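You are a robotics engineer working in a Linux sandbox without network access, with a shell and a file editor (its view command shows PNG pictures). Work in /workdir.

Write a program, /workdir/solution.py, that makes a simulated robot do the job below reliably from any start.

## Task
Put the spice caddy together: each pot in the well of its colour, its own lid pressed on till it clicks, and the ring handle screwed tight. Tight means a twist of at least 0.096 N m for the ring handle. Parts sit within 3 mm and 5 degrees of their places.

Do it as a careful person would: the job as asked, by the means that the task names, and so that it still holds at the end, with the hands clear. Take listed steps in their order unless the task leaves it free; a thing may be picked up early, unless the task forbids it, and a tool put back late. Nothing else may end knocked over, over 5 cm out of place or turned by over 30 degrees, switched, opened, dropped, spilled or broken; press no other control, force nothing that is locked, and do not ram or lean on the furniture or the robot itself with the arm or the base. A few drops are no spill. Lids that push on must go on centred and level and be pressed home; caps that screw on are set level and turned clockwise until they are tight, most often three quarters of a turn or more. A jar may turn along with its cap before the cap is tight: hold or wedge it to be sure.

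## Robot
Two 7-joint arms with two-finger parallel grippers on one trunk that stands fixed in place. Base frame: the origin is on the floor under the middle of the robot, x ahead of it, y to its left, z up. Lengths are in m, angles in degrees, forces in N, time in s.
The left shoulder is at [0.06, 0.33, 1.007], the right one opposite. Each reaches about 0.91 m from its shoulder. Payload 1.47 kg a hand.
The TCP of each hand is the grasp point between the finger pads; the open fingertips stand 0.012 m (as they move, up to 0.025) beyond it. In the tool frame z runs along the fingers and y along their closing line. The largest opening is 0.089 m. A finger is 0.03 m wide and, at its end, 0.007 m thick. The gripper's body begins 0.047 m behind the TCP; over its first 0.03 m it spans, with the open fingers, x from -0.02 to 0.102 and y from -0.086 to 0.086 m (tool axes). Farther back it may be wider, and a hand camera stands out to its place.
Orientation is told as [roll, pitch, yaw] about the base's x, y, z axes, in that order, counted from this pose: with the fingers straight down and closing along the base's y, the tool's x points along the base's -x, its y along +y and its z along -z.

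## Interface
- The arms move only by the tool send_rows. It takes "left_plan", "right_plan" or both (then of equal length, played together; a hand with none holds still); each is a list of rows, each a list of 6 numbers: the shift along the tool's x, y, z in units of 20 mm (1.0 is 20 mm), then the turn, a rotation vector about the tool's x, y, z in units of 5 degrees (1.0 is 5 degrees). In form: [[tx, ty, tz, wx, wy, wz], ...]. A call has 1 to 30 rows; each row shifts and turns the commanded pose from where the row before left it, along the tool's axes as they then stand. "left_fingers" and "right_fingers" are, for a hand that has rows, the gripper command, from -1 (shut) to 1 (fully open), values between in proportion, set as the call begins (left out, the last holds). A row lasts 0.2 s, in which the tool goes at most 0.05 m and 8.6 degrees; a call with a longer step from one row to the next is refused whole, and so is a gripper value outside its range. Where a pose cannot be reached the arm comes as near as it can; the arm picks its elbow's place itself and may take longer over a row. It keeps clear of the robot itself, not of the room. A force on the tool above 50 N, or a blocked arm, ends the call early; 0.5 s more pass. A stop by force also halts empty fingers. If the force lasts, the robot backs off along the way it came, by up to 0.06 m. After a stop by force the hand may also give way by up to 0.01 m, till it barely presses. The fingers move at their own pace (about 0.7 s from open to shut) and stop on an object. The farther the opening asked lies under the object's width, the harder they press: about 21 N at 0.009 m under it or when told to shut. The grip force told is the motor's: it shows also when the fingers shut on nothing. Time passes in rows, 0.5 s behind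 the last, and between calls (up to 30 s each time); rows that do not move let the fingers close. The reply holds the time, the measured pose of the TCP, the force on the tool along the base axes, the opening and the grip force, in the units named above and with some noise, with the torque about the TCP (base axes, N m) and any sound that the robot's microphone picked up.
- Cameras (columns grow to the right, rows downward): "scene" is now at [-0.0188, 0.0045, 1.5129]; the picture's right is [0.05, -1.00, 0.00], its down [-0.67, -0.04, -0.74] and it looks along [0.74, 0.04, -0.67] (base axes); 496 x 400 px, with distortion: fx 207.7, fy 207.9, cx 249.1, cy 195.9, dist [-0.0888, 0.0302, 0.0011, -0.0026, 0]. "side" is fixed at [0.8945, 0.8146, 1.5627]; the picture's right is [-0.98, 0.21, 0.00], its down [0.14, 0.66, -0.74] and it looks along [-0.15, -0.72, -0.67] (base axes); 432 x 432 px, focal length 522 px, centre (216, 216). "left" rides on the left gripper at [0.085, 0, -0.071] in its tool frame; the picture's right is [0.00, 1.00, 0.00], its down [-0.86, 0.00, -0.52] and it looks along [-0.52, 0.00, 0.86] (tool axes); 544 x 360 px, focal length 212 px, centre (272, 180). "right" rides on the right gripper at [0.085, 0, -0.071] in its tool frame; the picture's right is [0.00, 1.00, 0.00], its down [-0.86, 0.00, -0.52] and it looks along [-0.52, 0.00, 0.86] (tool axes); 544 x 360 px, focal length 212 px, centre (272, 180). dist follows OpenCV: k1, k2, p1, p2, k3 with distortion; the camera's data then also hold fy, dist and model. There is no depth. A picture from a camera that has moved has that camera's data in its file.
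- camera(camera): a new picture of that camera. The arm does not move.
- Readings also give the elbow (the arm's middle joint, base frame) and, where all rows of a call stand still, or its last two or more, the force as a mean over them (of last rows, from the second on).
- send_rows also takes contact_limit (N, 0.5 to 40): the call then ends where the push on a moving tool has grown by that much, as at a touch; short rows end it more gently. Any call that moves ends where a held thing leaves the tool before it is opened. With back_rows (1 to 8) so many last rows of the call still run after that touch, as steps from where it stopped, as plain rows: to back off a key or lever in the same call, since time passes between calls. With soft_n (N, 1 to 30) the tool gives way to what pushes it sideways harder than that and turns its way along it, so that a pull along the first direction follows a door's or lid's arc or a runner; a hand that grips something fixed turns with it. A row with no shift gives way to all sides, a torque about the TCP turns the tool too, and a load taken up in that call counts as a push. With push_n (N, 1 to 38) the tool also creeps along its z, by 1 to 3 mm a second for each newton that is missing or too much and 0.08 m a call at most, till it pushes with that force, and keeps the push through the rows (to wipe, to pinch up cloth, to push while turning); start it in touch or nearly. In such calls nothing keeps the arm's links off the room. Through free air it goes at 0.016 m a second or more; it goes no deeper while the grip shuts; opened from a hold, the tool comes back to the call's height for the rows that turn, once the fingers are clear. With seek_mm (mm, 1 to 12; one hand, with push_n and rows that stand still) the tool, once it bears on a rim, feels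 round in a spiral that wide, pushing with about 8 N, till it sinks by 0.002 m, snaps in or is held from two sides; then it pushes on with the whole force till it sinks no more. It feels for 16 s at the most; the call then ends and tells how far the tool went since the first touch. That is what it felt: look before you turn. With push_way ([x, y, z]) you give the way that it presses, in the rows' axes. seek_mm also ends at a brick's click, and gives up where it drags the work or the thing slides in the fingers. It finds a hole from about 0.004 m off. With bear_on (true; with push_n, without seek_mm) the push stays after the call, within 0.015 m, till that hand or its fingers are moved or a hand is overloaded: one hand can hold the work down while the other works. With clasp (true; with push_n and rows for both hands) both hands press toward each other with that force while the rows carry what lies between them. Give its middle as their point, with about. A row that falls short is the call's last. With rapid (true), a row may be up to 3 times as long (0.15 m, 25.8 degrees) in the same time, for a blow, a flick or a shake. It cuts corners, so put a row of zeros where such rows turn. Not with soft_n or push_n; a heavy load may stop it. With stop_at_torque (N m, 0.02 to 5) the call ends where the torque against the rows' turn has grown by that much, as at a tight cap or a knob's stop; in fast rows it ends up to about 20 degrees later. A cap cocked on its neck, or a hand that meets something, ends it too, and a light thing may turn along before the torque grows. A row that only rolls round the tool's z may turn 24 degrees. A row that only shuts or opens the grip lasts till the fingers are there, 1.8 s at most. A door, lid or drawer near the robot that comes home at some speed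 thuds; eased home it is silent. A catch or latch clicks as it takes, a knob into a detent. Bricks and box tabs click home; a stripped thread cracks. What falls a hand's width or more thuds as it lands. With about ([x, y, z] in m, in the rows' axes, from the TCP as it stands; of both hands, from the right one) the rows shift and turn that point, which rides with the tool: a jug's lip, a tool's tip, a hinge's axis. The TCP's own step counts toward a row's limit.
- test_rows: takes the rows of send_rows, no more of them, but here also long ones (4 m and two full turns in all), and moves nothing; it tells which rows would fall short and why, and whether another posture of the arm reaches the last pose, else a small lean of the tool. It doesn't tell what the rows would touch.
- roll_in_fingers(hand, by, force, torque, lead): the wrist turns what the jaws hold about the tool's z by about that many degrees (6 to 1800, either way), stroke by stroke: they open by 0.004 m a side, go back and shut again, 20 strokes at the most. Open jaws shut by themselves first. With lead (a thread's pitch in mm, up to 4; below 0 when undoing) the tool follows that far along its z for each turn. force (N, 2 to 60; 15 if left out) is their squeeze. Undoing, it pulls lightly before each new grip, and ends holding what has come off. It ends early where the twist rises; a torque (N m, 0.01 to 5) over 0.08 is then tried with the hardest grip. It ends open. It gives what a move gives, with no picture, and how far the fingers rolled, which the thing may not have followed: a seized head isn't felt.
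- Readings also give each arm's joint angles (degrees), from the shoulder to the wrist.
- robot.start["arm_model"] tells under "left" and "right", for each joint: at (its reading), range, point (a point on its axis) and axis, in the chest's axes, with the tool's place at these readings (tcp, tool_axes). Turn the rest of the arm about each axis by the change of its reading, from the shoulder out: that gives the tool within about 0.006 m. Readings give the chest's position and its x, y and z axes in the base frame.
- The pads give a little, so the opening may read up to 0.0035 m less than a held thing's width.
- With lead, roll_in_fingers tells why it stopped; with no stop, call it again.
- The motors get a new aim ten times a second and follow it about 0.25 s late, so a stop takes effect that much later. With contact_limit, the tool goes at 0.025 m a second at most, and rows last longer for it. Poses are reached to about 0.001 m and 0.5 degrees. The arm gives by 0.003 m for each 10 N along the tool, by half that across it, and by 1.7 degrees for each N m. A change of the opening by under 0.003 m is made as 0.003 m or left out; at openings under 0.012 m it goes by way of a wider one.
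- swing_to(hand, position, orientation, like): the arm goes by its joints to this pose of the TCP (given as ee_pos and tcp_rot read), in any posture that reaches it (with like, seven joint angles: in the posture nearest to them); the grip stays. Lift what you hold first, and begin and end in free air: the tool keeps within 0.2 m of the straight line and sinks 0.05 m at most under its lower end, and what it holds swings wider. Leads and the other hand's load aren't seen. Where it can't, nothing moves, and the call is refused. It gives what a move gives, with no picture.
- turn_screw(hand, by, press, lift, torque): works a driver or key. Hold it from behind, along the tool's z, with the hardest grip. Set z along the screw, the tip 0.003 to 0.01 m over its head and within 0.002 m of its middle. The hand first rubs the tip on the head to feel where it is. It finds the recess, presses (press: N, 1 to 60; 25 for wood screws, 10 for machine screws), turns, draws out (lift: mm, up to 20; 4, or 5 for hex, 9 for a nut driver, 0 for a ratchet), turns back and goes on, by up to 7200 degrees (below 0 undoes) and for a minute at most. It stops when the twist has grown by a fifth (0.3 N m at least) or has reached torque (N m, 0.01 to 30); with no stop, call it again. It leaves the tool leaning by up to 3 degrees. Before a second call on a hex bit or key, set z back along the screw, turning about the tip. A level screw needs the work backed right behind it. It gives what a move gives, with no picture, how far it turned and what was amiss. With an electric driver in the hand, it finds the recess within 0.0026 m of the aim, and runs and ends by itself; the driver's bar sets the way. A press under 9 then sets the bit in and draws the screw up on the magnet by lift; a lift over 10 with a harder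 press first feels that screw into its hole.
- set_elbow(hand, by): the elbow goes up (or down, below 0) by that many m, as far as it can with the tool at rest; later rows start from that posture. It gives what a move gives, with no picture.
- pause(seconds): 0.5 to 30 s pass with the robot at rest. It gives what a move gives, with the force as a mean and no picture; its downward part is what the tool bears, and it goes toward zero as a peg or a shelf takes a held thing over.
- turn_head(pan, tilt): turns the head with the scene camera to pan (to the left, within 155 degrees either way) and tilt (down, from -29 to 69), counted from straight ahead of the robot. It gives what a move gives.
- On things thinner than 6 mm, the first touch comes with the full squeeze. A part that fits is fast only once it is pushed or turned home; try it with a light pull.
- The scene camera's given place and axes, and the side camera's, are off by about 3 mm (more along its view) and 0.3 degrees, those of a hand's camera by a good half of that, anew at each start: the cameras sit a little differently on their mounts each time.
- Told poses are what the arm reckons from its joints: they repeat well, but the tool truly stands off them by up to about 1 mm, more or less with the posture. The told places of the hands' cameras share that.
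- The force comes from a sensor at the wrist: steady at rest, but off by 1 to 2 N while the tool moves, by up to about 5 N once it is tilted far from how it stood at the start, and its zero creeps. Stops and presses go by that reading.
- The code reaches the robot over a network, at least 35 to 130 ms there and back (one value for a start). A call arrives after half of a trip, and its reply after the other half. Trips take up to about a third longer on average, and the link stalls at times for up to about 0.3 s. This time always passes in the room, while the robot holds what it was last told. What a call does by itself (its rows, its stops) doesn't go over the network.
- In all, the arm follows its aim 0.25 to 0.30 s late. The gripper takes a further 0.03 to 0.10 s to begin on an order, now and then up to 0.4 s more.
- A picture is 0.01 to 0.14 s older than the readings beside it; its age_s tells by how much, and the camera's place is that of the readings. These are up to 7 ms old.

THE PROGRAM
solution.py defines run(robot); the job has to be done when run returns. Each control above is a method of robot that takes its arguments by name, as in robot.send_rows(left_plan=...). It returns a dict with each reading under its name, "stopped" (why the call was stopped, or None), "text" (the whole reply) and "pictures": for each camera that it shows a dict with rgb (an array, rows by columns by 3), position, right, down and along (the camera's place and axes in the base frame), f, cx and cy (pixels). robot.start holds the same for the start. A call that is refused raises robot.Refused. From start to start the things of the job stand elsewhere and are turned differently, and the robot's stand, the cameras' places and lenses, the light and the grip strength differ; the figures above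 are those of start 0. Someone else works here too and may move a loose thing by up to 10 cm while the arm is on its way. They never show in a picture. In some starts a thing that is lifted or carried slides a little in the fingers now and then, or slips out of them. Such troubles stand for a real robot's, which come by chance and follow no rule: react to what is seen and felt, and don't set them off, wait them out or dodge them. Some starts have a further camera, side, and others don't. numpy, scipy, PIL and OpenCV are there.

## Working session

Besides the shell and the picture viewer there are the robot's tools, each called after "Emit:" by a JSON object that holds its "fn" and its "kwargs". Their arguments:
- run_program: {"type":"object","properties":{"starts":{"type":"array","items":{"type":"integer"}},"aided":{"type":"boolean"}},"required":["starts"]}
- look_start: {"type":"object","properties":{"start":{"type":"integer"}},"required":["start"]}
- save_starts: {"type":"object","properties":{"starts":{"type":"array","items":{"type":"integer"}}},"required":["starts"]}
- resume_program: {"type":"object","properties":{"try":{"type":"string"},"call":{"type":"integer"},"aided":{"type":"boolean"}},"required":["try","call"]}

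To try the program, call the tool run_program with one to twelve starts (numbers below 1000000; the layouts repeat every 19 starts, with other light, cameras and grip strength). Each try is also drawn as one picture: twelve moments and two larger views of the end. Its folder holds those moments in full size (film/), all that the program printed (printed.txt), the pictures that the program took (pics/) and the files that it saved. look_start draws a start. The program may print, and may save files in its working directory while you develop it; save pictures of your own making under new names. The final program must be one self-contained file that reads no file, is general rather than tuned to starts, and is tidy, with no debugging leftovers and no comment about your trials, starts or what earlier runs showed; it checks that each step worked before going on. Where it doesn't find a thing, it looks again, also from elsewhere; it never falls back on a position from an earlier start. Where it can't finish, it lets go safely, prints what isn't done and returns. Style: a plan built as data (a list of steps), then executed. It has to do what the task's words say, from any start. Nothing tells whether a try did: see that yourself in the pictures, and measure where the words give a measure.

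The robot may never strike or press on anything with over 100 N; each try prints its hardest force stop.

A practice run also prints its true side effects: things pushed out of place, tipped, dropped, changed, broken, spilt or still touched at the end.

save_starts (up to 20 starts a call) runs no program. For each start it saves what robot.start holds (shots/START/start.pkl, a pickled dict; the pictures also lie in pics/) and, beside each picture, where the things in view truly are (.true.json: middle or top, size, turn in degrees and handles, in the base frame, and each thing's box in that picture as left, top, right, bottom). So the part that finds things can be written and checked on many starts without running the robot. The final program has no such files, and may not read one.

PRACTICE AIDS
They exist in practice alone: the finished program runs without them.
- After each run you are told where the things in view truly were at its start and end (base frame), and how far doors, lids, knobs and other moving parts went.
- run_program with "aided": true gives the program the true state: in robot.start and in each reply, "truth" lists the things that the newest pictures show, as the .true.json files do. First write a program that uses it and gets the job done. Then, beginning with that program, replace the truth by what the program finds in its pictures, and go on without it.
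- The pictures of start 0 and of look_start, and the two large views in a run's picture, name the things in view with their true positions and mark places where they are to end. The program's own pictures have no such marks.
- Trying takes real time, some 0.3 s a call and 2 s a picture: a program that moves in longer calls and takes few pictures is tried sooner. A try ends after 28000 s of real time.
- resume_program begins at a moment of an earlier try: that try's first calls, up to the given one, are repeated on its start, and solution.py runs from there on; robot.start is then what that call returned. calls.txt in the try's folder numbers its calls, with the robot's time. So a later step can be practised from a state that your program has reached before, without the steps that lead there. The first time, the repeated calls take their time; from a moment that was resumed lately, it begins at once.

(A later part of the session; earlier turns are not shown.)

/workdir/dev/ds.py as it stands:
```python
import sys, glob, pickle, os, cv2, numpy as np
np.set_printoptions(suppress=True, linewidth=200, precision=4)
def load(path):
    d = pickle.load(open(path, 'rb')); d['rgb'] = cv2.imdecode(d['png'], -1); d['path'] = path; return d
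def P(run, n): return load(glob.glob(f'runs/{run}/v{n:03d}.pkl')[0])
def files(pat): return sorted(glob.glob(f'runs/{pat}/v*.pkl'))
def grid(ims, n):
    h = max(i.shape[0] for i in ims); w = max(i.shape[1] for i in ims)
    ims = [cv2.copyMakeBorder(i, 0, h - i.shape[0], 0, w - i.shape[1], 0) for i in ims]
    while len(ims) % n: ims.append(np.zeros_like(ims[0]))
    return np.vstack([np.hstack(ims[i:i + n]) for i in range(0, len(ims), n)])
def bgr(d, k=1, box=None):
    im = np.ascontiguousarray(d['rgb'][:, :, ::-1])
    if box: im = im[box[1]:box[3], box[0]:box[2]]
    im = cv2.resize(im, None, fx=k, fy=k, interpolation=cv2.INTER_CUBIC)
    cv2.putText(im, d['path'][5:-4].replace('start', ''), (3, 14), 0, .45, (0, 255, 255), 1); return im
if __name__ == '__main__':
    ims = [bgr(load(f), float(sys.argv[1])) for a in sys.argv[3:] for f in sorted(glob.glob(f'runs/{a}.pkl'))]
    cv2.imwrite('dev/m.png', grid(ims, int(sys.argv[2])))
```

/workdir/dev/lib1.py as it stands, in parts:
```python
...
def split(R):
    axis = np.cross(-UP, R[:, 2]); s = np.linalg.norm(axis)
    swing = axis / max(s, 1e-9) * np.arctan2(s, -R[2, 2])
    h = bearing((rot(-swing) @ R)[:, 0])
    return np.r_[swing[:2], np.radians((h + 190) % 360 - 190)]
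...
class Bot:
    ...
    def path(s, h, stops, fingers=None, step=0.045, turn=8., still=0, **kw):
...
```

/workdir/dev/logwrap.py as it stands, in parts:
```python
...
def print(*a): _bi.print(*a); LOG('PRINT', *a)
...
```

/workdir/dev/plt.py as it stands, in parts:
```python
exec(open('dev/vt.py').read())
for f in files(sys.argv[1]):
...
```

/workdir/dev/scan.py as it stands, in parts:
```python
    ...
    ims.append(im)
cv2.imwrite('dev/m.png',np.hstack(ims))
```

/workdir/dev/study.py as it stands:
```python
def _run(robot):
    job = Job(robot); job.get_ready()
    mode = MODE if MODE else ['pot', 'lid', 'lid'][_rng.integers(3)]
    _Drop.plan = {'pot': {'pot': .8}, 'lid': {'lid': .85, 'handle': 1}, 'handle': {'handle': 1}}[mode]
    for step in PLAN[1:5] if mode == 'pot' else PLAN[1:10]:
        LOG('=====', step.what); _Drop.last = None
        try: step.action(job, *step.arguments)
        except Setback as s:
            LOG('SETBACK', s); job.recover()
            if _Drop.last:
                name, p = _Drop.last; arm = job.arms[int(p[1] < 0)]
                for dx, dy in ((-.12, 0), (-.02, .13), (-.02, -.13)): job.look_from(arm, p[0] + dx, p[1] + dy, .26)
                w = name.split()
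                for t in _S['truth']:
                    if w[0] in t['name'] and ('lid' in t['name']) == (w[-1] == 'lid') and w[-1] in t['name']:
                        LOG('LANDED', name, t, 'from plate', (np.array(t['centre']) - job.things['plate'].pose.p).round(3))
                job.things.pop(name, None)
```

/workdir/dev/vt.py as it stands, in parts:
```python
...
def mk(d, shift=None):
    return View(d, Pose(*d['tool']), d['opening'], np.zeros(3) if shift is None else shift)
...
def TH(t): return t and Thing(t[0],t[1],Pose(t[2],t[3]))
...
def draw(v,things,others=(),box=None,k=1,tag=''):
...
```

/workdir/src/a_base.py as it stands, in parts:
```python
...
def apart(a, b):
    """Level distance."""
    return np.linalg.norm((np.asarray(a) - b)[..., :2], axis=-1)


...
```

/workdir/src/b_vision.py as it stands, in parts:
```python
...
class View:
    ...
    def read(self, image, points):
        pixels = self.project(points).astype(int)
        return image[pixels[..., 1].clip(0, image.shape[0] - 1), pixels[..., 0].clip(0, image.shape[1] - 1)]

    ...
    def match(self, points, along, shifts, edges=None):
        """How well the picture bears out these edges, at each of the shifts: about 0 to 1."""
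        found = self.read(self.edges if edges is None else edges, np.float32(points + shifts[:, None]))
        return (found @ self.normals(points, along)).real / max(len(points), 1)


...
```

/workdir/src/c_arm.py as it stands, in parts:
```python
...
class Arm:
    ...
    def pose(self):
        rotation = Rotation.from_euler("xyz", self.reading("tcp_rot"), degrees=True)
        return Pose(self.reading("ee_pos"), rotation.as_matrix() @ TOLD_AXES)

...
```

Emit:
{"fn": "run_program", "kwargs": {"starts": [11,13,14,15], "aided": true}}

```text
start 11: the program ran to its end; ended at 144 s after 85 calls; force stops 0; side effects: none; picture: runs/018_start11/film.png
truly, at the start (base frame, m): caddy plate middle [0.723, 0.041, 0.758], turned -88.0 degrees; red spice pot middle [0.606, 0.338, 0.77], turned -88.0 degrees; green spice pot middle [0.696, 0.326, 0.77], turned -59.0 degrees; blue spice pot middle [0.609, 0.172, 0.77], turned -91.0 degrees; white spice pot middle [0.725, 0.229, 0.77], turned -123.0 degrees; ring handle middle [0.786, -0.212, 0.757], turned 105.0 degrees; red pot lid middle [0.673, -0.203, 0.769], turned -25.0 degrees; green pot lid middle [0.571, -0.162, 0.769], turned -53.0 degrees; blue pot lid middle [0.708, -0.108, 0.769], turned 179.0 degrees; white pot lid middle [0.595, -0.268, 0.769], turned -177.0 degrees; water jug middle [0.65, 0.7, 0.855], turned -160.0 degrees; plain brass plate middle [0.75, -0.41, 0.76], turned 0.0 degrees
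truly, at the end (base frame, m): caddy plate middle [0.723, 0.041, 0.758], turned -88.0 degrees; red spice pot middle [0.66, 0.251, 0.775], turned -121.0 degrees; green spice pot middle [0.651, 0.107, 0.775], turned -72.0 degrees; blue spice pot middle [0.76, 0.006, 0.774], turned -105.0 degrees; white spice pot middle [0.757, 0.081, 0.779], turned 177.0 degrees; ring handle middle [0.786, -0.212, 0.757], turned 105.0 degrees; red pot lid middle [0.673, -0.203, 0.769], turned -25.0 degrees; green pot lid middle [0.571, -0.162, 0.769], turned -53.0 degrees; blue pot lid middle [0.708, -0.108, 0.769], turned 179.0 degrees; white pot lid middle [0.595, -0.268, 0.769], turned -177.0 degrees; plain brass plate middle [0.75, -0.41, 0.76], turned 0.0 degrees

start 13: the program ran to its end; ended at 142 s after 88 calls; force stops 0; side effects: none; picture: runs/018_start13/film.png
truly, at the start (base frame, m): caddy plate middle [0.666, 0.055, 0.758], turned -99.0 degrees; red spice pot middle [0.584, 0.289, 0.77], turned -57.0 degrees; green spice pot middle [0.807, 0.224, 0.77], turned -50.0 degrees; blue spice pot middle [0.603, 0.196, 0.77], turned -98.0 degrees; white spice pot middle [0.701, 0.231, 0.77], turned -79.0 degrees; ring handle middle [0.781, -0.137, 0.757], turned 139.0 degrees; red pot lid middle [0.583, -0.144, 0.769], turned 5.0 degrees; green pot lid middle [0.544, -0.256, 0.769], turned -13.0 degrees; blue pot lid middle [0.68, -0.124, 0.769], turned 138.0 degrees; white pot lid middle [0.661, -0.241, 0.769], turned -41.0 degrees
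truly, at the end (base frame, m): caddy plate middle [0.666, 0.055, 0.758], turned -99.0 degrees; red spice pot middle [0.637, 0.289, 0.77], turned -57.0 degrees; green spice pot middle [0.598, 0.05, 0.777], turned -73.0 degrees; blue spice pot middle [0.656, 0.007, 0.777], turned -136.0 degrees; white spice pot middle [0.706, 0.084, 0.774], turned -79.0 degrees; ring handle middle [0.781, -0.137, 0.757], turned 139.0 degrees; red pot lid middle [0.583, -0.144, 0.769], turned 5.0 degrees; green pot lid middle [0.544, -0.256, 0.769], turned -13.0 degrees; blue pot lid middle [0.68, -0.124, 0.769], turned 138.0 degrees; white pot lid middle [0.661, -0.241, 0.769], turned -41.0 degrees; plain brass plate middle [0.75, -0.41, 0.76], turned 0.0 degrees

start 14: the program ran to its end; ended at 113 s after 67 calls; force stops 0; side effects: none; picture: runs/018_start14/film.png
truly, at the start (base frame, m): caddy plate middle [0.726, 0.154, 0.758], turned -76.0 degrees; red spice pot middle [0.576, 0.406, 0.77], turned -61.0 degrees; green spice pot middle [0.733, 0.413, 0.77], turned -63.0 degrees; blue spice pot middle [0.571, 0.298, 0.77], turned -63.0 degrees; white spice pot middle [0.693, 0.311, 0.77], turned -64.0 degrees; ring handle middle [0.553, -0.065, 0.757], turned 100.0 degrees; red pot lid middle [0.796, -0.068, 0.769], turned -83.0 degrees; green pot lid middle [0.617, -0.014, 0.769], turned -97.0 degrees; blue pot lid middle [0.666, -0.136, 0.769], turned -160.0 degrees; white pot lid middle [0.706, -0.015, 0.769], turned -76.0 degrees
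truly, at the end (base frame, m): caddy plate middle [0.726, 0.154, 0.758], turned -76.0 degrees; red spice pot middle [0.602, 0.321, 0.77], turned -77.0 degrees; green spice pot middle [0.701, 0.112, 0.774], turned -67.0 degrees; blue spice pot middle [0.668, 0.202, 0.78], turned -78.0 degrees; white spice pot middle [0.782, 0.333, 0.77], turned -62.0 degrees; ring handle middle [0.553, -0.065, 0.757], turned 100.0 degrees; red pot lid middle [0.796, -0.068, 0.769], turned -83.0 degrees; green pot lid middle [0.617, -0.014, 0.769], turned -97.0 degrees; blue pot lid middle [0.666, -0.136, 0.769], turned -160.0 degrees; white pot lid middle [0.706, -0.015, 0.769], turned -76.0 degrees; spice caddy leaflet middle [1.013, -0.143, 0.875], turned -135.0 degrees; plain brass plate middle [0.75, -0.31, 0.76], turned 0.0 degrees

start 15: the program ran to its end; ended at 164 s after 102 calls; force stops 0; side effects: none; picture: runs/018_start15/film.png
truly, at the start (base frame, m): caddy plate middle [0.685, -0.048, 0.758], turned -80.0 degrees; red spice pot middle [0.573, 0.2, 0.77], turned -83.0 degrees; green spice pot middle [0.74, 0.237, 0.77], turned -123.0 degrees; blue spice pot middle [0.592, 0.108, 0.77], turned -105.0 degrees; white spice pot middle [0.764, 0.14, 0.77], turned -87.0 degrees; ring handle middle [0.743, -0.211, 0.757], turned 73.0 degrees; red pot lid middle [0.576, -0.251, 0.769], turned 54.0 degrees; green pot lid middle [0.786, -0.305, 0.769], turned -80.0 degrees; blue pot lid middle [0.667, -0.337, 0.769], turned -107.0 degrees; white pot lid middle [0.568, -0.356, 0.769], turned -161.0 degrees; plain brass plate middle [0.75, -0.51, 0.76], turned 0.0 degrees
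truly, at the end (base frame, m): caddy plate middle [0.685, -0.048, 0.758], turned -80.0 degrees; red spice pot middle [0.645, -0.019, 0.774], turned -97.0 degrees; green spice pot middle [0.656, -0.09, 0.774], turned -123.0 degrees; blue spice pot middle [0.707, -0.086, 0.78], turned -136.0 degrees; white spice pot middle [0.735, 0.085, 0.77], turned -79.0 degrees; ring handle middle [0.743, -0.211, 0.757], turned 73.0 degrees; red pot lid middle [0.576, -0.251, 0.769], turned 54.0 degrees; green pot lid middle [0.786, -0.305, 0.769], turned -80.0 degrees; blue pot lid middle [0.667, -0.337, 0.769], turned -107.0 degrees; white pot lid middle [0.568, -0.356, 0.769], turned -161.0 degrees; plain brass plate middle [0.75, -0.51, 0.76], turned 0.0 degrees; spice caddy leaflet middle [1.013, -0.343, 0.875], turned -135.0 degrees
```

```bash
cd /workdir && grep -h "DROP\|LANDED\|SETBACK" runs/018*/log.txt | grep -v purpose | sed "s/'size.*'yaw'/yaw/; s/{'name.*'centre'//" | cut -c1-170; cat src/a_base.py src/b_vision.py src/c_arm.py src/d_job.py dev/logwrap.py dev/dropper.py dev/study.py > solution.py; echo 'MODE="lid"' >> solution.py
```

```text
DROP white pot [0.031 0.048 0.028]
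LANDED white pot : [0.757, 0.081, 0.779], yaw: 177.0, 'tilt': 22, 'foot_top_z': [0.748, 0.81]} from plate [0.034 0.04  0.029]
SETBACK the left arm stopped: stopped in row 7 (left hand): the held thing left the tool; the commanded pose is now the measured one
DROP green pot [-0.068  0.06   0.054]
LANDED green pot : [0.651, 0.107, 0.775], yaw: -72.0, 'tilt': 26, 'foot_top_z': [0.742, 0.808]} from plate [-0.073  0.066  0.025]
DROP blue pot [-0.009 -0.038  0.047]
LANDED blue pot : [0.656, 0.007, 0.777], yaw: -136.0, 'tilt': 13, 'foot_top_z': [0.751, 0.804]} from plate [-0.01  -0.048  0.027]
DROP white pot [0.032 0.032 0.034]
LANDED white pot : [0.706, 0.084, 0.774], yaw: -79.0, 'tilt': 0, 'foot_top_z': [0.754, 0.794]} from plate [0.04  0.028 0.024]
SETBACK the red pot is not where it was
DROP green pot [-0.073 -0.01   0.048]
LANDED green pot : [0.598, 0.05, 0.777], yaw: -73.0, 'tilt': 14, 'foot_top_z': [0.751, 0.804]} from plate [-0.067 -0.006  0.027]
DROP blue pot [-0.06   0.044  0.046]
LANDED blue pot : [0.668, 0.202, 0.78], yaw: -78.0, 'tilt': 0, 'foot_top_z': [0.76, 0.8]} from plate [-0.058  0.048  0.03 ]
SETBACK the white pot is not where it was
SETBACK the left arm stopped: stopped in row 7 (left hand): the held thing left the tool; the commanded pose is now the measured one
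DROP blue pot [ 0.008 -0.039  0.045]
LANDED blue pot : [0.694, -0.087, 0.78], yaw: -135.0, 'tilt': 0, 'foot_top_z': [0.76, 0.8]} from plate [ 0.009 -0.039  0.03 ]
DROP white pot [0.04  0.134 0.04 ]
LANDED white pot : [0.735, 0.085, 0.77], yaw: -79.0, 'tilt': 0, 'foot_top_z': [0.75, 0.79]} from plate [0.049 0.135 0.02 ]
DROP red pot [-0.051  0.034  0.029]
LANDED red pot : [0.643, -0.018, 0.778], yaw: -99.0, 'tilt': 17, 'foot_top_z': [0.75, 0.806]} from plate [-0.042  0.03   0.028]
```

Emit:
{"fn": "run_program", "kwargs": {"starts": [11,13,14,15,16,18], "aided": true}}

```text
start 11: the program ran to its end; ended at 354 s after 200 calls; force stops 0; side effects: none; picture: runs/019_start11/film.png
truly, at the start (base frame, m): caddy plate middle [0.723, 0.041, 0.758], turned -88.0 degrees; red spice pot middle [0.606, 0.338, 0.77], turned -88.0 degrees; green spice pot middle [0.696, 0.326, 0.77], turned -59.0 degrees; blue spice pot middle [0.609, 0.172, 0.77], turned -91.0 degrees; white spice pot middle [0.725, 0.229, 0.77], turned -123.0 degrees; ring handle middle [0.786, -0.212, 0.757], turned 105.0 degrees; red pot lid middle [0.673, -0.203, 0.769], turned -25.0 degrees; green pot lid middle [0.571, -0.162, 0.769], turned -53.0 degrees; blue pot lid middle [0.708, -0.108, 0.769], turned 179.0 degrees; white pot lid middle [0.595, -0.268, 0.769], turned -177.0 degrees; water jug middle [0.65, 0.7, 0.855], turned -160.0 degrees; plain brass plate middle [0.75, -0.41, 0.76], turned 0.0 degrees
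truly, at the end (base frame, m): caddy plate middle [0.723, 0.041, 0.758], turned -88.0 degrees; red spice pot middle [0.686, 0.076, 0.774], turned -103.0 degrees; green spice pot middle [0.69, 0.005, 0.774], turned -104.0 degrees; blue spice pot middle [0.76, 0.006, 0.774], turned -106.0 degrees; white spice pot middle [0.714, 0.216, 0.77], turned -157.0 degrees; ring handle middle [0.711, 0.051, 0.793], turned -27.0 degrees; red pot lid middle [0.632, 0.015, 0.776], turned -32.0 degrees; green pot lid middle [0.57, -0.161, 0.769], turned -53.0 degrees; blue pot lid middle [0.707, -0.102, 0.769], turned 180.0 degrees; white pot lid middle [0.684, 0.024, 0.813], turned -151.0 degrees; plain brass plate middle [0.75, -0.41, 0.76], turned 0.0 degrees; spice caddy leaflet middle [1.013, -0.243, 0.875], turned -135.0 degrees

start 13: the program ran to its end; ended at 389 s after 228 calls; force stops 0; side effects: sc red lid on the floor; picture: runs/019_start13/film.png
truly, at the start (base frame, m): caddy plate middle [0.666, 0.055, 0.758], turned -99.0 degrees; red spice pot middle [0.584, 0.289, 0.77], turned -57.0 degrees; green spice pot middle [0.807, 0.224, 0.77], turned -50.0 degrees; blue spice pot middle [0.603, 0.196, 0.77], turned -98.0 degrees; white spice pot middle [0.701, 0.231, 0.77], turned -79.0 degrees; ring handle middle [0.781, -0.137, 0.757], turned 139.0 degrees; red pot lid middle [0.583, -0.144, 0.769], turned 5.0 degrees; green pot lid middle [0.544, -0.256, 0.769], turned -13.0 degrees; blue pot lid middle [0.68, -0.124, 0.769], turned 138.0 degrees; white pot lid middle [0.661, -0.241, 0.769], turned -41.0 degrees
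truly, at the end (base frame, m): caddy plate middle [0.666, 0.055, 0.758], turned -99.0 degrees; red spice pot middle [0.637, 0.096, 0.774], turned -72.0 degrees; green spice pot middle [0.626, 0.025, 0.774], turned -80.0 degrees; blue spice pot middle [0.696, 0.014, 0.774], turned -144.0 degrees; white spice pot middle [0.707, 0.085, 0.774], turned -139.0 degrees; ring handle middle [0.527, 0.042, 0.757], turned -97.0 degrees; red pot lid middle [0.347, -0.076, 0.015], turned -75.0 degrees; green pot lid middle [0.581, 0.063, 0.766], turned 114.0 degrees; blue pot lid middle [0.696, 0.014, 0.807], turned 152.0 degrees; white pot lid middle [0.707, 0.085, 0.807], turned -27.0 degrees; plain brass plate middle [0.75, -0.41, 0.76], turned 0.0 degrees

start 14: the program ran to its end; ended at 360 s after 213 calls; force stops 0; side effects: none; picture: runs/019_start14/film.png
truly, at the start (base frame, m): caddy plate middle [0.726, 0.154, 0.758], turned -76.0 degrees; red spice pot middle [0.576, 0.406, 0.77], turned -61.0 degrees; green spice pot middle [0.733, 0.413, 0.77], turned -63.0 degrees; blue spice pot middle [0.571, 0.298, 0.77], turned -63.0 degrees; white spice pot middle [0.693, 0.311, 0.77], turned -64.0 degrees; ring handle middle [0.553, -0.065, 0.757], turned 100.0 degrees; red pot lid middle [0.796, -0.068, 0.769], turned -83.0 degrees; green pot lid middle [0.617, -0.014, 0.769], turned -97.0 degrees; blue pot lid middle [0.666, -0.136, 0.769], turned -160.0 degrees; white pot lid middle [0.706, -0.015, 0.769], turned -76.0 degrees
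truly, at the end (base frame, m): caddy plate middle [0.726, 0.154, 0.758], turned -76.0 degrees; red spice pot middle [0.683, 0.18, 0.774], turned -91.0 degrees; green spice pot middle [0.701, 0.112, 0.774], turned -99.0 degrees; blue spice pot middle [0.769, 0.128, 0.774], turned -78.0 degrees; white spice pot middle [0.752, 0.198, 0.774], turned -124.0 degrees; ring handle middle [0.579, 0.149, 0.757], turned 55.0 degrees; red pot lid middle [0.662, 0.075, 0.778], turned -74.0 degrees; green pot lid middle [0.632, 0.026, 0.769], turned -96.0 degrees; blue pot lid middle [0.576, -0.168, 0.769], turned -164.0 degrees; white pot lid middle [0.701, 0.111, 0.811], turned -70.0 degrees; plain brass plate middle [0.75, -0.31, 0.76], turned 0.0 degrees; spice caddy leaflet middle [1.013, -0.143, 0.875], turned -135.0 degrees

start 15: the program ran to its end; ended at 303 s after 182 calls; force stops 0; side effects: none; picture: runs/019_start15/film.png
truly, at the start (base frame, m): caddy plate middle [0.685, -0.048, 0.758], turned -80.0 degrees; red spice pot middle [0.573, 0.2, 0.77], turned -83.0 degrees; green spice pot middle [0.74, 0.237, 0.77], turned -123.0 degrees; blue spice pot middle [0.592, 0.108, 0.77], turned -105.0 degrees; white spice pot middle [0.764, 0.14, 0.77], turned -87.0 degrees; ring handle middle [0.743, -0.211, 0.757], turned 73.0 degrees; red pot lid middle [0.576, -0.251, 0.769], turned 54.0 degrees; green pot lid middle [0.786, -0.305, 0.769], turned -80.0 degrees; blue pot lid middle [0.667, -0.337, 0.769], turned -107.0 degrees; white pot lid middle [0.568, -0.356, 0.769], turned -161.0 degrees; plain brass plate middle [0.75, -0.51, 0.76], turned 0.0 degrees
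truly, at the end (base frame, m): caddy plate middle [0.685, -0.048, 0.758], turned -80.0 degrees; red spice pot middle [0.645, -0.02, 0.774], turned -127.0 degrees; green spice pot middle [0.741, 0.237, 0.77], turned -125.0 degrees; blue spice pot middle [0.619, 0.028, 0.775], turned -124.0 degrees; white spice pot middle [0.817, 0.136, 0.77], turned -83.0 degrees; ring handle middle [0.656, -0.249, 0.802], turned -165.0 degrees; red pot lid middle [0.59, -0.08, 0.774], turned 72.0 degrees; green pot lid middle [0.652, -0.176, 0.779], turned -34.0 degrees; blue pot lid middle [0.679, -0.152, 0.774], turned -97.0 degrees; white pot lid middle [0.627, -0.122, 0.776], turned -144.0 degrees; water jug middle [0.65, 0.6, 0.855], turned -160.0 degrees; plain brass plate middle [0.75, -0.51, 0.76], turned 0.0 degrees; spice caddy leaflet middle [1.013, -0.343, 0.875], turned -135.0 degrees

start 16: the program ran to its end; ended at 391 s after 230 calls; force stops 0; side effects: none; picture: runs/019_start16/film.png
truly, at the start (base frame, m): caddy plate middle [0.703, 0.088, 0.758], turned -76.0 degrees; red spice pot middle [0.571, 0.337, 0.77], turned -94.0 degrees; green spice pot middle [0.823, 0.253, 0.77], turned -82.0 degrees; blue spice pot middle [0.696, 0.328, 0.77], turned -96.0 degrees; white spice pot middle [0.725, 0.245, 0.77], turned -65.0 degrees; ring handle middle [0.745, -0.19, 0.757], turned 146.0 degrees; red pot lid middle [0.733, -0.093, 0.769], turned -93.0 degrees; green pot lid middle [0.539, -0.061, 0.769], turned 72.0 degrees; blue pot lid middle [0.64, -0.153, 0.769], turned 144.0 degrees; white pot lid middle [0.551, -0.163, 0.769], turned -126.0 degrees; water jug middle [0.65, 0.75, 0.855], turned -160.0 degrees
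truly, at the end (base frame, m): caddy plate middle [0.703, 0.087, 0.758], turned -76.0 degrees; red spice pot middle [0.66, 0.114, 0.774], turned -108.0 degrees; green spice pot middle [0.676, 0.045, 0.774], turned -110.0 degrees; blue spice pot middle [0.746, 0.061, 0.774], turned -111.0 degrees; white spice pot middle [0.729, 0.13, 0.774], turned -125.0 degrees; ring handle middle [0.627, 0.08, 0.766], turned -89.0 degrees; red pot lid middle [0.684, -0.008, 0.778], turned -85.0 degrees; green pot lid middle [0.617, 0.004, 0.769], turned 82.0 degrees; blue pot lid middle [0.668, -0.062, 0.769], turned 157.0 degrees; white pot lid middle [0.555, 0.022, 0.765], turned -70.0 degrees; plain brass plate middle [0.75, -0.36, 0.76], turned 0.0 degrees; spice caddy leaflet middle [1.013, -0.193, 0.875], turned -135.0 degrees

start 18: the program ran to its end; ended at 351 s after 219 calls; force stops 0; side effects: none; picture: runs/019_start18/film.png
truly, at the start (base frame, m): caddy plate middle [0.711, 0.081, 0.758], turned -79.0 degrees; red spice pot middle [0.591, 0.342, 0.77], turned -111.0 degrees; green spice pot middle [0.708, 0.373, 0.77], turned -106.0 degrees; blue spice pot middle [0.589, 0.251, 0.77], turned -108.0 degrees; white spice pot middle [0.768, 0.29, 0.77], turned -81.0 degrees; ring handle middle [0.8, -0.095, 0.757], turned -134.0 degrees; red pot lid middle [0.684, -0.109, 0.769], turned -98.0 degrees; green pot lid middle [0.592, -0.103, 0.769], turned 88.0 degrees; blue pot lid middle [0.716, -0.196, 0.769], turned 138.0 degrees; white pot lid middle [0.563, -0.193, 0.769], turned 115.0 degrees
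truly, at the end (base frame, m): caddy plate middle [0.711, 0.081, 0.758], turned -79.0 degrees; red spice pot middle [0.67, 0.108, 0.774], turned -126.0 degrees; green spice pot middle [0.683, 0.039, 0.774], turned -136.0 degrees; blue spice pot middle [0.753, 0.052, 0.774], turned -138.0 degrees; white spice pot middle [0.739, 0.121, 0.774], turned -141.0 degrees; ring handle middle [0.578, -0.03, 0.757], turned -18.0 degrees; red pot lid middle [0.554, 0.002, 0.765], turned -30.0 degrees; green pot lid middle [0.611, -0.042, 0.769], turned 96.0 degrees; blue pot lid middle [0.723, -0.063, 0.769], turned 142.0 degrees; white pot lid middle [0.714, 0.106, 0.813], turned 133.0 degrees; plain brass plate middle [0.75, -0.36, 0.76], turned 0.0 degrees
```

```bash
cd /workdir; for r in runs/019*; do echo $r; grep -h "DROP\|LANDED\|SETBACK\|PRINT" $r/log.txt | grep -v purpose | sed "s/'size.*'yaw'/yaw/; s/{'name.*'centre'.*yaw/yaw/; s/'foot.*}//; s/LANDED [a-z ]* yaw/   -> yaw/; s/the commanded.*//" | cut -c1-130; done; cat > dev/t.py <<'EOF'
exec(open('dev/vt.py').read())
ims=[]
for r in sorted(glob.glob('runs/01[89]*')):
    L=open(r+'/log.txt').read().split('\n')
    for i,l in enumerate(L):
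        if l.startswith('LANDED'):
            n=int(L[i-5].split()[0]) if 'camera' in L[i-5] else int(L[i-1].split()[0]); d=load(f'{r}/v{n:03d}.pkl'); t=eval(l[l.index('{'):l.index('}')+1]); v=mk(d,d['shift'])
            ims.append(draw(v,[],box=(np.array(t['centre']),100),k=1,tag=f"{r[5:8]}/{r[14:]}/{n} {l.split()[1][:3]} {t.get('tilt')}"))
cv2.imwrite('dev/m.png',grid(ims,9))
EOF
python3 dev/t.py
```

```text
runs/019_start11
SETBACK the left arm stopped: stopped in row 9 (left hand): the held thing left the tool; 
SETBACK the right arm stopped: stopped in row 4 (right hand): the held thing left the tool; 
DROP white lid [-0.036 -0.017  0.059]
   -> yaw: -154.0, 'tilt': 0,  from plate [-0.035 -0.015  0.063]
DROP red lid [-0.075 -0.031  0.06 ]
   -> yaw: -32.0, 'tilt': 25,  from plate [-0.091 -0.026  0.026]
SETBACK the left arm stopped: stopped in row 4 (left hand): the held thing left the tool; 
DROP handle [-0.005 -0.017  0.056]
   -> yaw: -27.0, 'tilt': 55,  from plate [-0.013  0.011  0.043]
runs/019_start13
DROP red lid [-0.081 -0.046  0.058]
   -> yaw: -149.0, 'tilt': 125,  from plate [-0.112 -0.061  0.015]
DROP green lid [-0.061 -0.019  0.059]
   -> yaw: 117.0, 'tilt': 132,  from plate [-0.085  0.005  0.016]
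DROP handle [-0.078 -0.037  0.084]
   -> yaw: -97.0, 'tilt': 96,  from plate [-0.139 -0.013  0.007]
runs/019_start14
SETBACK the blue lid is not where it was
DROP white lid [-0.022 -0.048  0.057]
   -> yaw: -67.0, 'tilt': 17,  from plate [-0.026 -0.044  0.061]
DROP red lid [-0.05  -0.051  0.061]
   -> yaw: -71.0, 'tilt': 40,  from plate [-0.064 -0.08   0.028]
DROP green lid [-0.094 -0.129  0.043]
   -> yaw: -96.0, 'tilt': 0,  from plate [-0.093 -0.128  0.019]
DROP handle [-0.093 -0.068  0.08 ]
   -> yaw: 55.0, 'tilt': 95,  from plate [-0.147 -0.005  0.007]
runs/019_start15
SETBACK the right arm stopped: stopped in row 8 (right hand): the held thing left the tool; 
SETBACK the white pot is not where it was
SETBACK the left arm stopped: stopped in row 4 (left hand): the held thing left the tool; 
DROP blue lid [-0.01  -0.096  0.056]
   -> yaw: -93.0, 'tilt': 18,  from plate [-0.01  -0.1    0.024]
DROP white lid [-0.042 -0.07   0.06 ]
   -> yaw: -144.0, 'tilt': 24,  from plate [-0.057 -0.074  0.026]
DROP red lid [-0.093 -0.03   0.053]
   -> yaw: 72.0, 'tilt': 18,  from plate [-0.095 -0.033  0.024]
DROP green lid [-0.015 -0.124  0.052]
   -> yaw: -39.0, 'tilt': 69,  from plate [-0.015 -0.137  0.029]
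SETBACK the right arm stopped: stopped in row 4 (right hand): the held thing left the tool; 
runs/019_start16
DROP blue lid [-0.031 -0.145  0.047]
   -> yaw: 157.0, 'tilt': 0,  from plate [-0.033 -0.147  0.019]
DROP white lid [-0.067 -0.05   0.059]
   -> yaw: -151.0, 'tilt': 125,  from plate [-0.122 -0.09   0.015]
DROP red lid [-0.018 -0.091  0.056]
   -> yaw: -85.0, 'tilt': 40,  from plate [-0.017 -0.094  0.028]
DROP green lid [-0.08  -0.077  0.06 ]
   -> yaw: 82.0, 'tilt': 0,  from plate [-0.085 -0.082  0.019]
DROP handle [-0.013 -0.005  0.055]
   -> yaw: -89.0, 'tilt': 90,  from plate [-0.075 -0.007  0.016]
runs/019_start18
DROP blue lid [ 0.001 -0.158  0.057]
   -> yaw: 142.0, 'tilt': 0,  from plate [ 0.011 -0.143  0.019]
DROP white lid [0.003 0.026 0.059]
   -> yaw: 133.0, 'tilt': 0,  from plate [0.003 0.026 0.063]
DROP red lid [-0.066 -0.063  0.059]
   -> yaw: -31.0, 'tilt': 125,  from plate [-0.154 -0.082  0.015]
DROP green lid [-0.102 -0.119  0.042]
   -> yaw: 95.0, 'tilt': 0,  from plate [-0.102 -0.121  0.019]
DROP handle [-0.09  -0.046  0.085]
   -> yaw: -18.0, 'tilt': 95,  from plate [-0.134 -0.11   0.007]
```

View /workdir/dev/m.png

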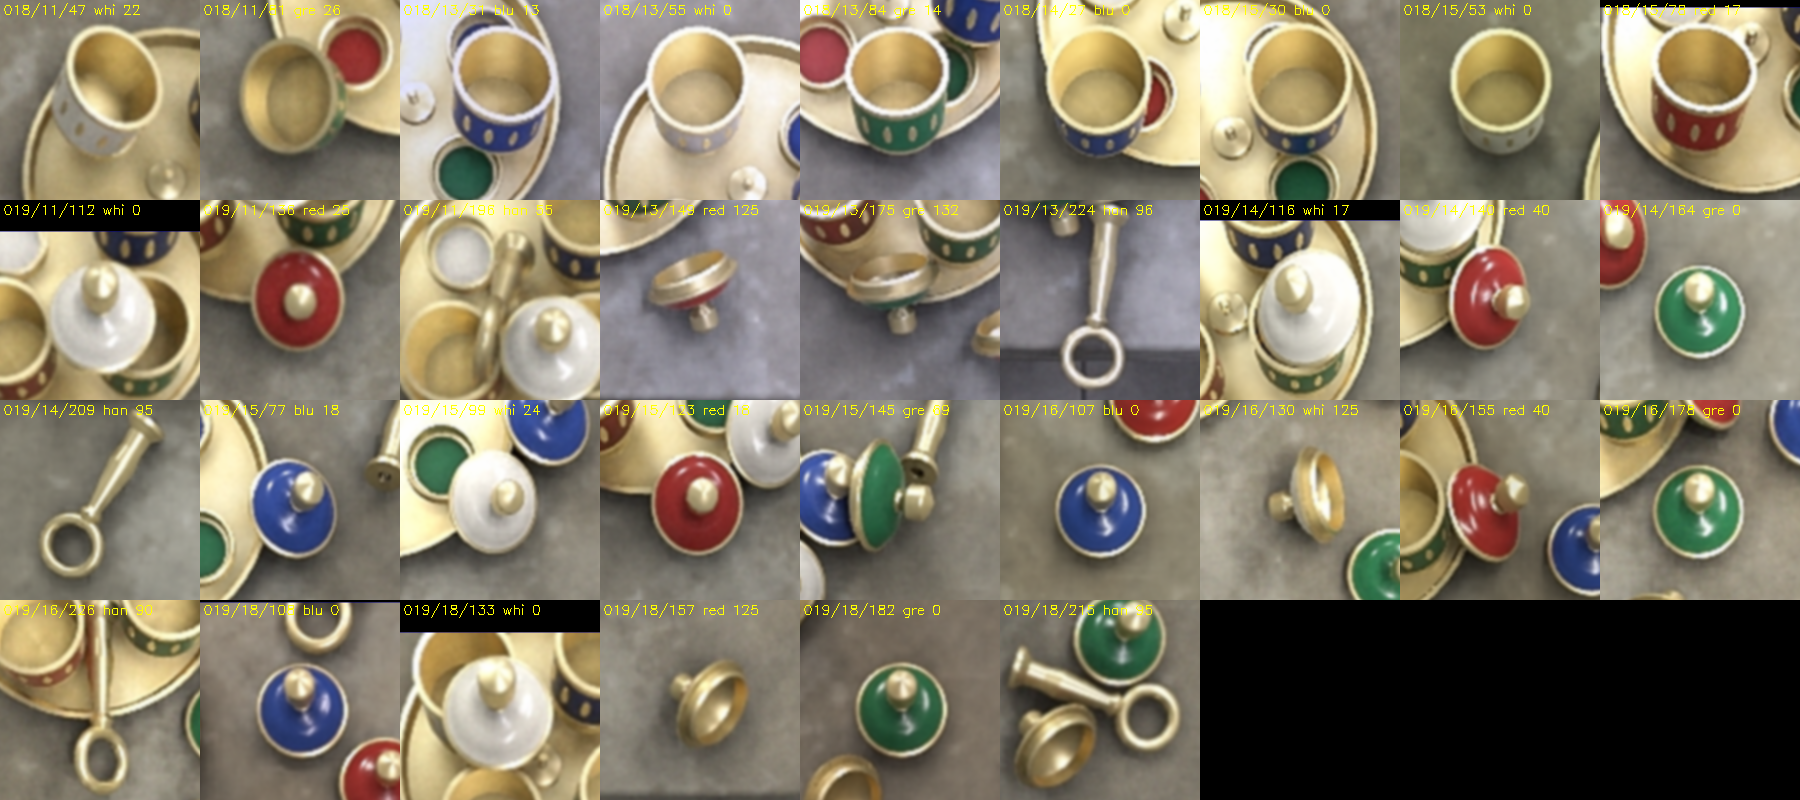

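```bash
cd /workdir && cat > dev/slips.py <<'EOF'
exec(open('dev/vt.py').read())
import re
for r in sorted(x for a in sys.argv[1:] for x in glob.glob(f'runs/{a}')):
    if not os.path.exists(r+'/log.txt'): continue
    L=open(r+'/log.txt').read().split('\n'); p0=None
    for i,l in enumerate(L):
        m=re.match(r'(\d+) (\S+) \w t=(\S+) (\[.*?\])',l)
        if not m: continue
        if m[2].startswith('fingers<pick'): p0,t0,n0=np.array(eval(m[4])),float(m[3]),int(m[1])
        if 'left the tool' in l:
            n=int(m[1]); F=[f for f in files(r[5:])]; b=load([f for f in F if int(f[-7:-4])<n][-1]); p=np.array(eval(m[4]))
            th=[t for t in b['truth'] if 'pot' in t['name'] or 'handle' in t['name']]; pb=load([f for f in F if int(f[-7:-4])<n0][-1]); name=min([t for t in pb['truth'] if 'pot' in t['name'] or 'handle' in t['name']],key=lambda t:np.linalg.norm((np.array(t['centre'])-p0/1e3)[:2]))['name']
            pl=TH([t for t in b['things'] if t[0]=='plate'][0]).pose.p; out='?'
            for f in [f for f in F if int(f[-7:-4])>n][:6]:
                t=[t for t in load(f)['truth'] if t['name']==name]
                if t: out=f"{f[-8:-4]} tilt {t[0].get('tilt')} z {t[0]['centre'][2]} off {apart(np.array(t[0]['centre']),p/1e3):.3f} plate {apart(np.array(t[0]['centre']),pl):.3f}"; break
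            print(r[5:],n,name,m[2][:24],f'dt={float(m[3])-t0:.1f} xy={apart(p,p0):.0f} dz={p[2]-p0[2]:.0f} to plate {apart(p/1e3,pl):.3f} ->',out)
EOF
python3 dev/slips.py '01[5-9]*'
```

```text
015_start0 125 red pot lid glide<pick<close_lid dt=1.5 xy=0 dz=30 to plate 0.207 -> v129 tilt 0 z 0.769 off 0.006 plate 0.201
015_start1 91 blue pot lid glide<travel<aim_at_seat dt=3.5 xy=180 dz=61 to plate 0.064 -> v095 tilt 0 z 0.769 off 0.049 plate 0.112
017_start8 38 white spice pot glide<pick<take dt=1.8 xy=0 dz=30 to plate 0.144 -> v046 tilt 0 z 0.77 off 0.002 plate 0.143
017_start8 72 red spice pot glide<travel<sight_seat dt=3.5 xy=133 dz=45 to plate 0.161 -> v076 tilt 0 z 0.77 off 0.087 plate 0.239
017_start9 200 ring handle glide<travel<set_down dt=27.8 xy=0 dz=61 to plate 0.234 -> ?
018_start11 61 red spice pot _dropping_move<glide<tra dt=3.4 xy=137 dz=44 to plate 0.189 -> v065 tilt 89 z 0.775 off 0.062 plate 0.219
018_start14 46 red spice pot _dropping_move<glide<tra dt=3.3 xy=152 dz=48 to plate 0.152 -> v050 tilt 0 z 0.77 off 0.064 plate 0.208
019_start11 38 white spice pot _dropping_move<glide<tra dt=3.8 xy=81 dz=50 to plate 0.111 -> v042 tilt 0 z 0.77 off 0.071 plate 0.175
019_start11 90 blue pot lid _dropping_move<glide<tra dt=2.8 xy=50 dz=53 to plate 0.103 -> v094 tilt 0 z 0.769 off 0.042 plate 0.144
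019_start11 151 green pot lid _dropping_move<glide<pic dt=1.4 xy=0 dz=30 to plate 0.252 -> v156 tilt 0 z 0.769 off 0.006 plate 0.253
019_start15 20 blue spice pot _dropping_move<glide<tra dt=3.7 xy=178 dz=50 to plate 0.024 -> v025 tilt 27 z 0.775 off 0.093 plate 0.101
019_start15 56 green spice pot _dropping_move<glide<pic dt=1.2 xy=1 dz=31 to plate 0.294 -> v061 tilt 0 z 0.77 off 0.003 plate 0.293
019_start15 180 ring handle _dropping_move<glide<pic dt=1.5 xy=1 dz=30 to plate 0.208 -> ?
```

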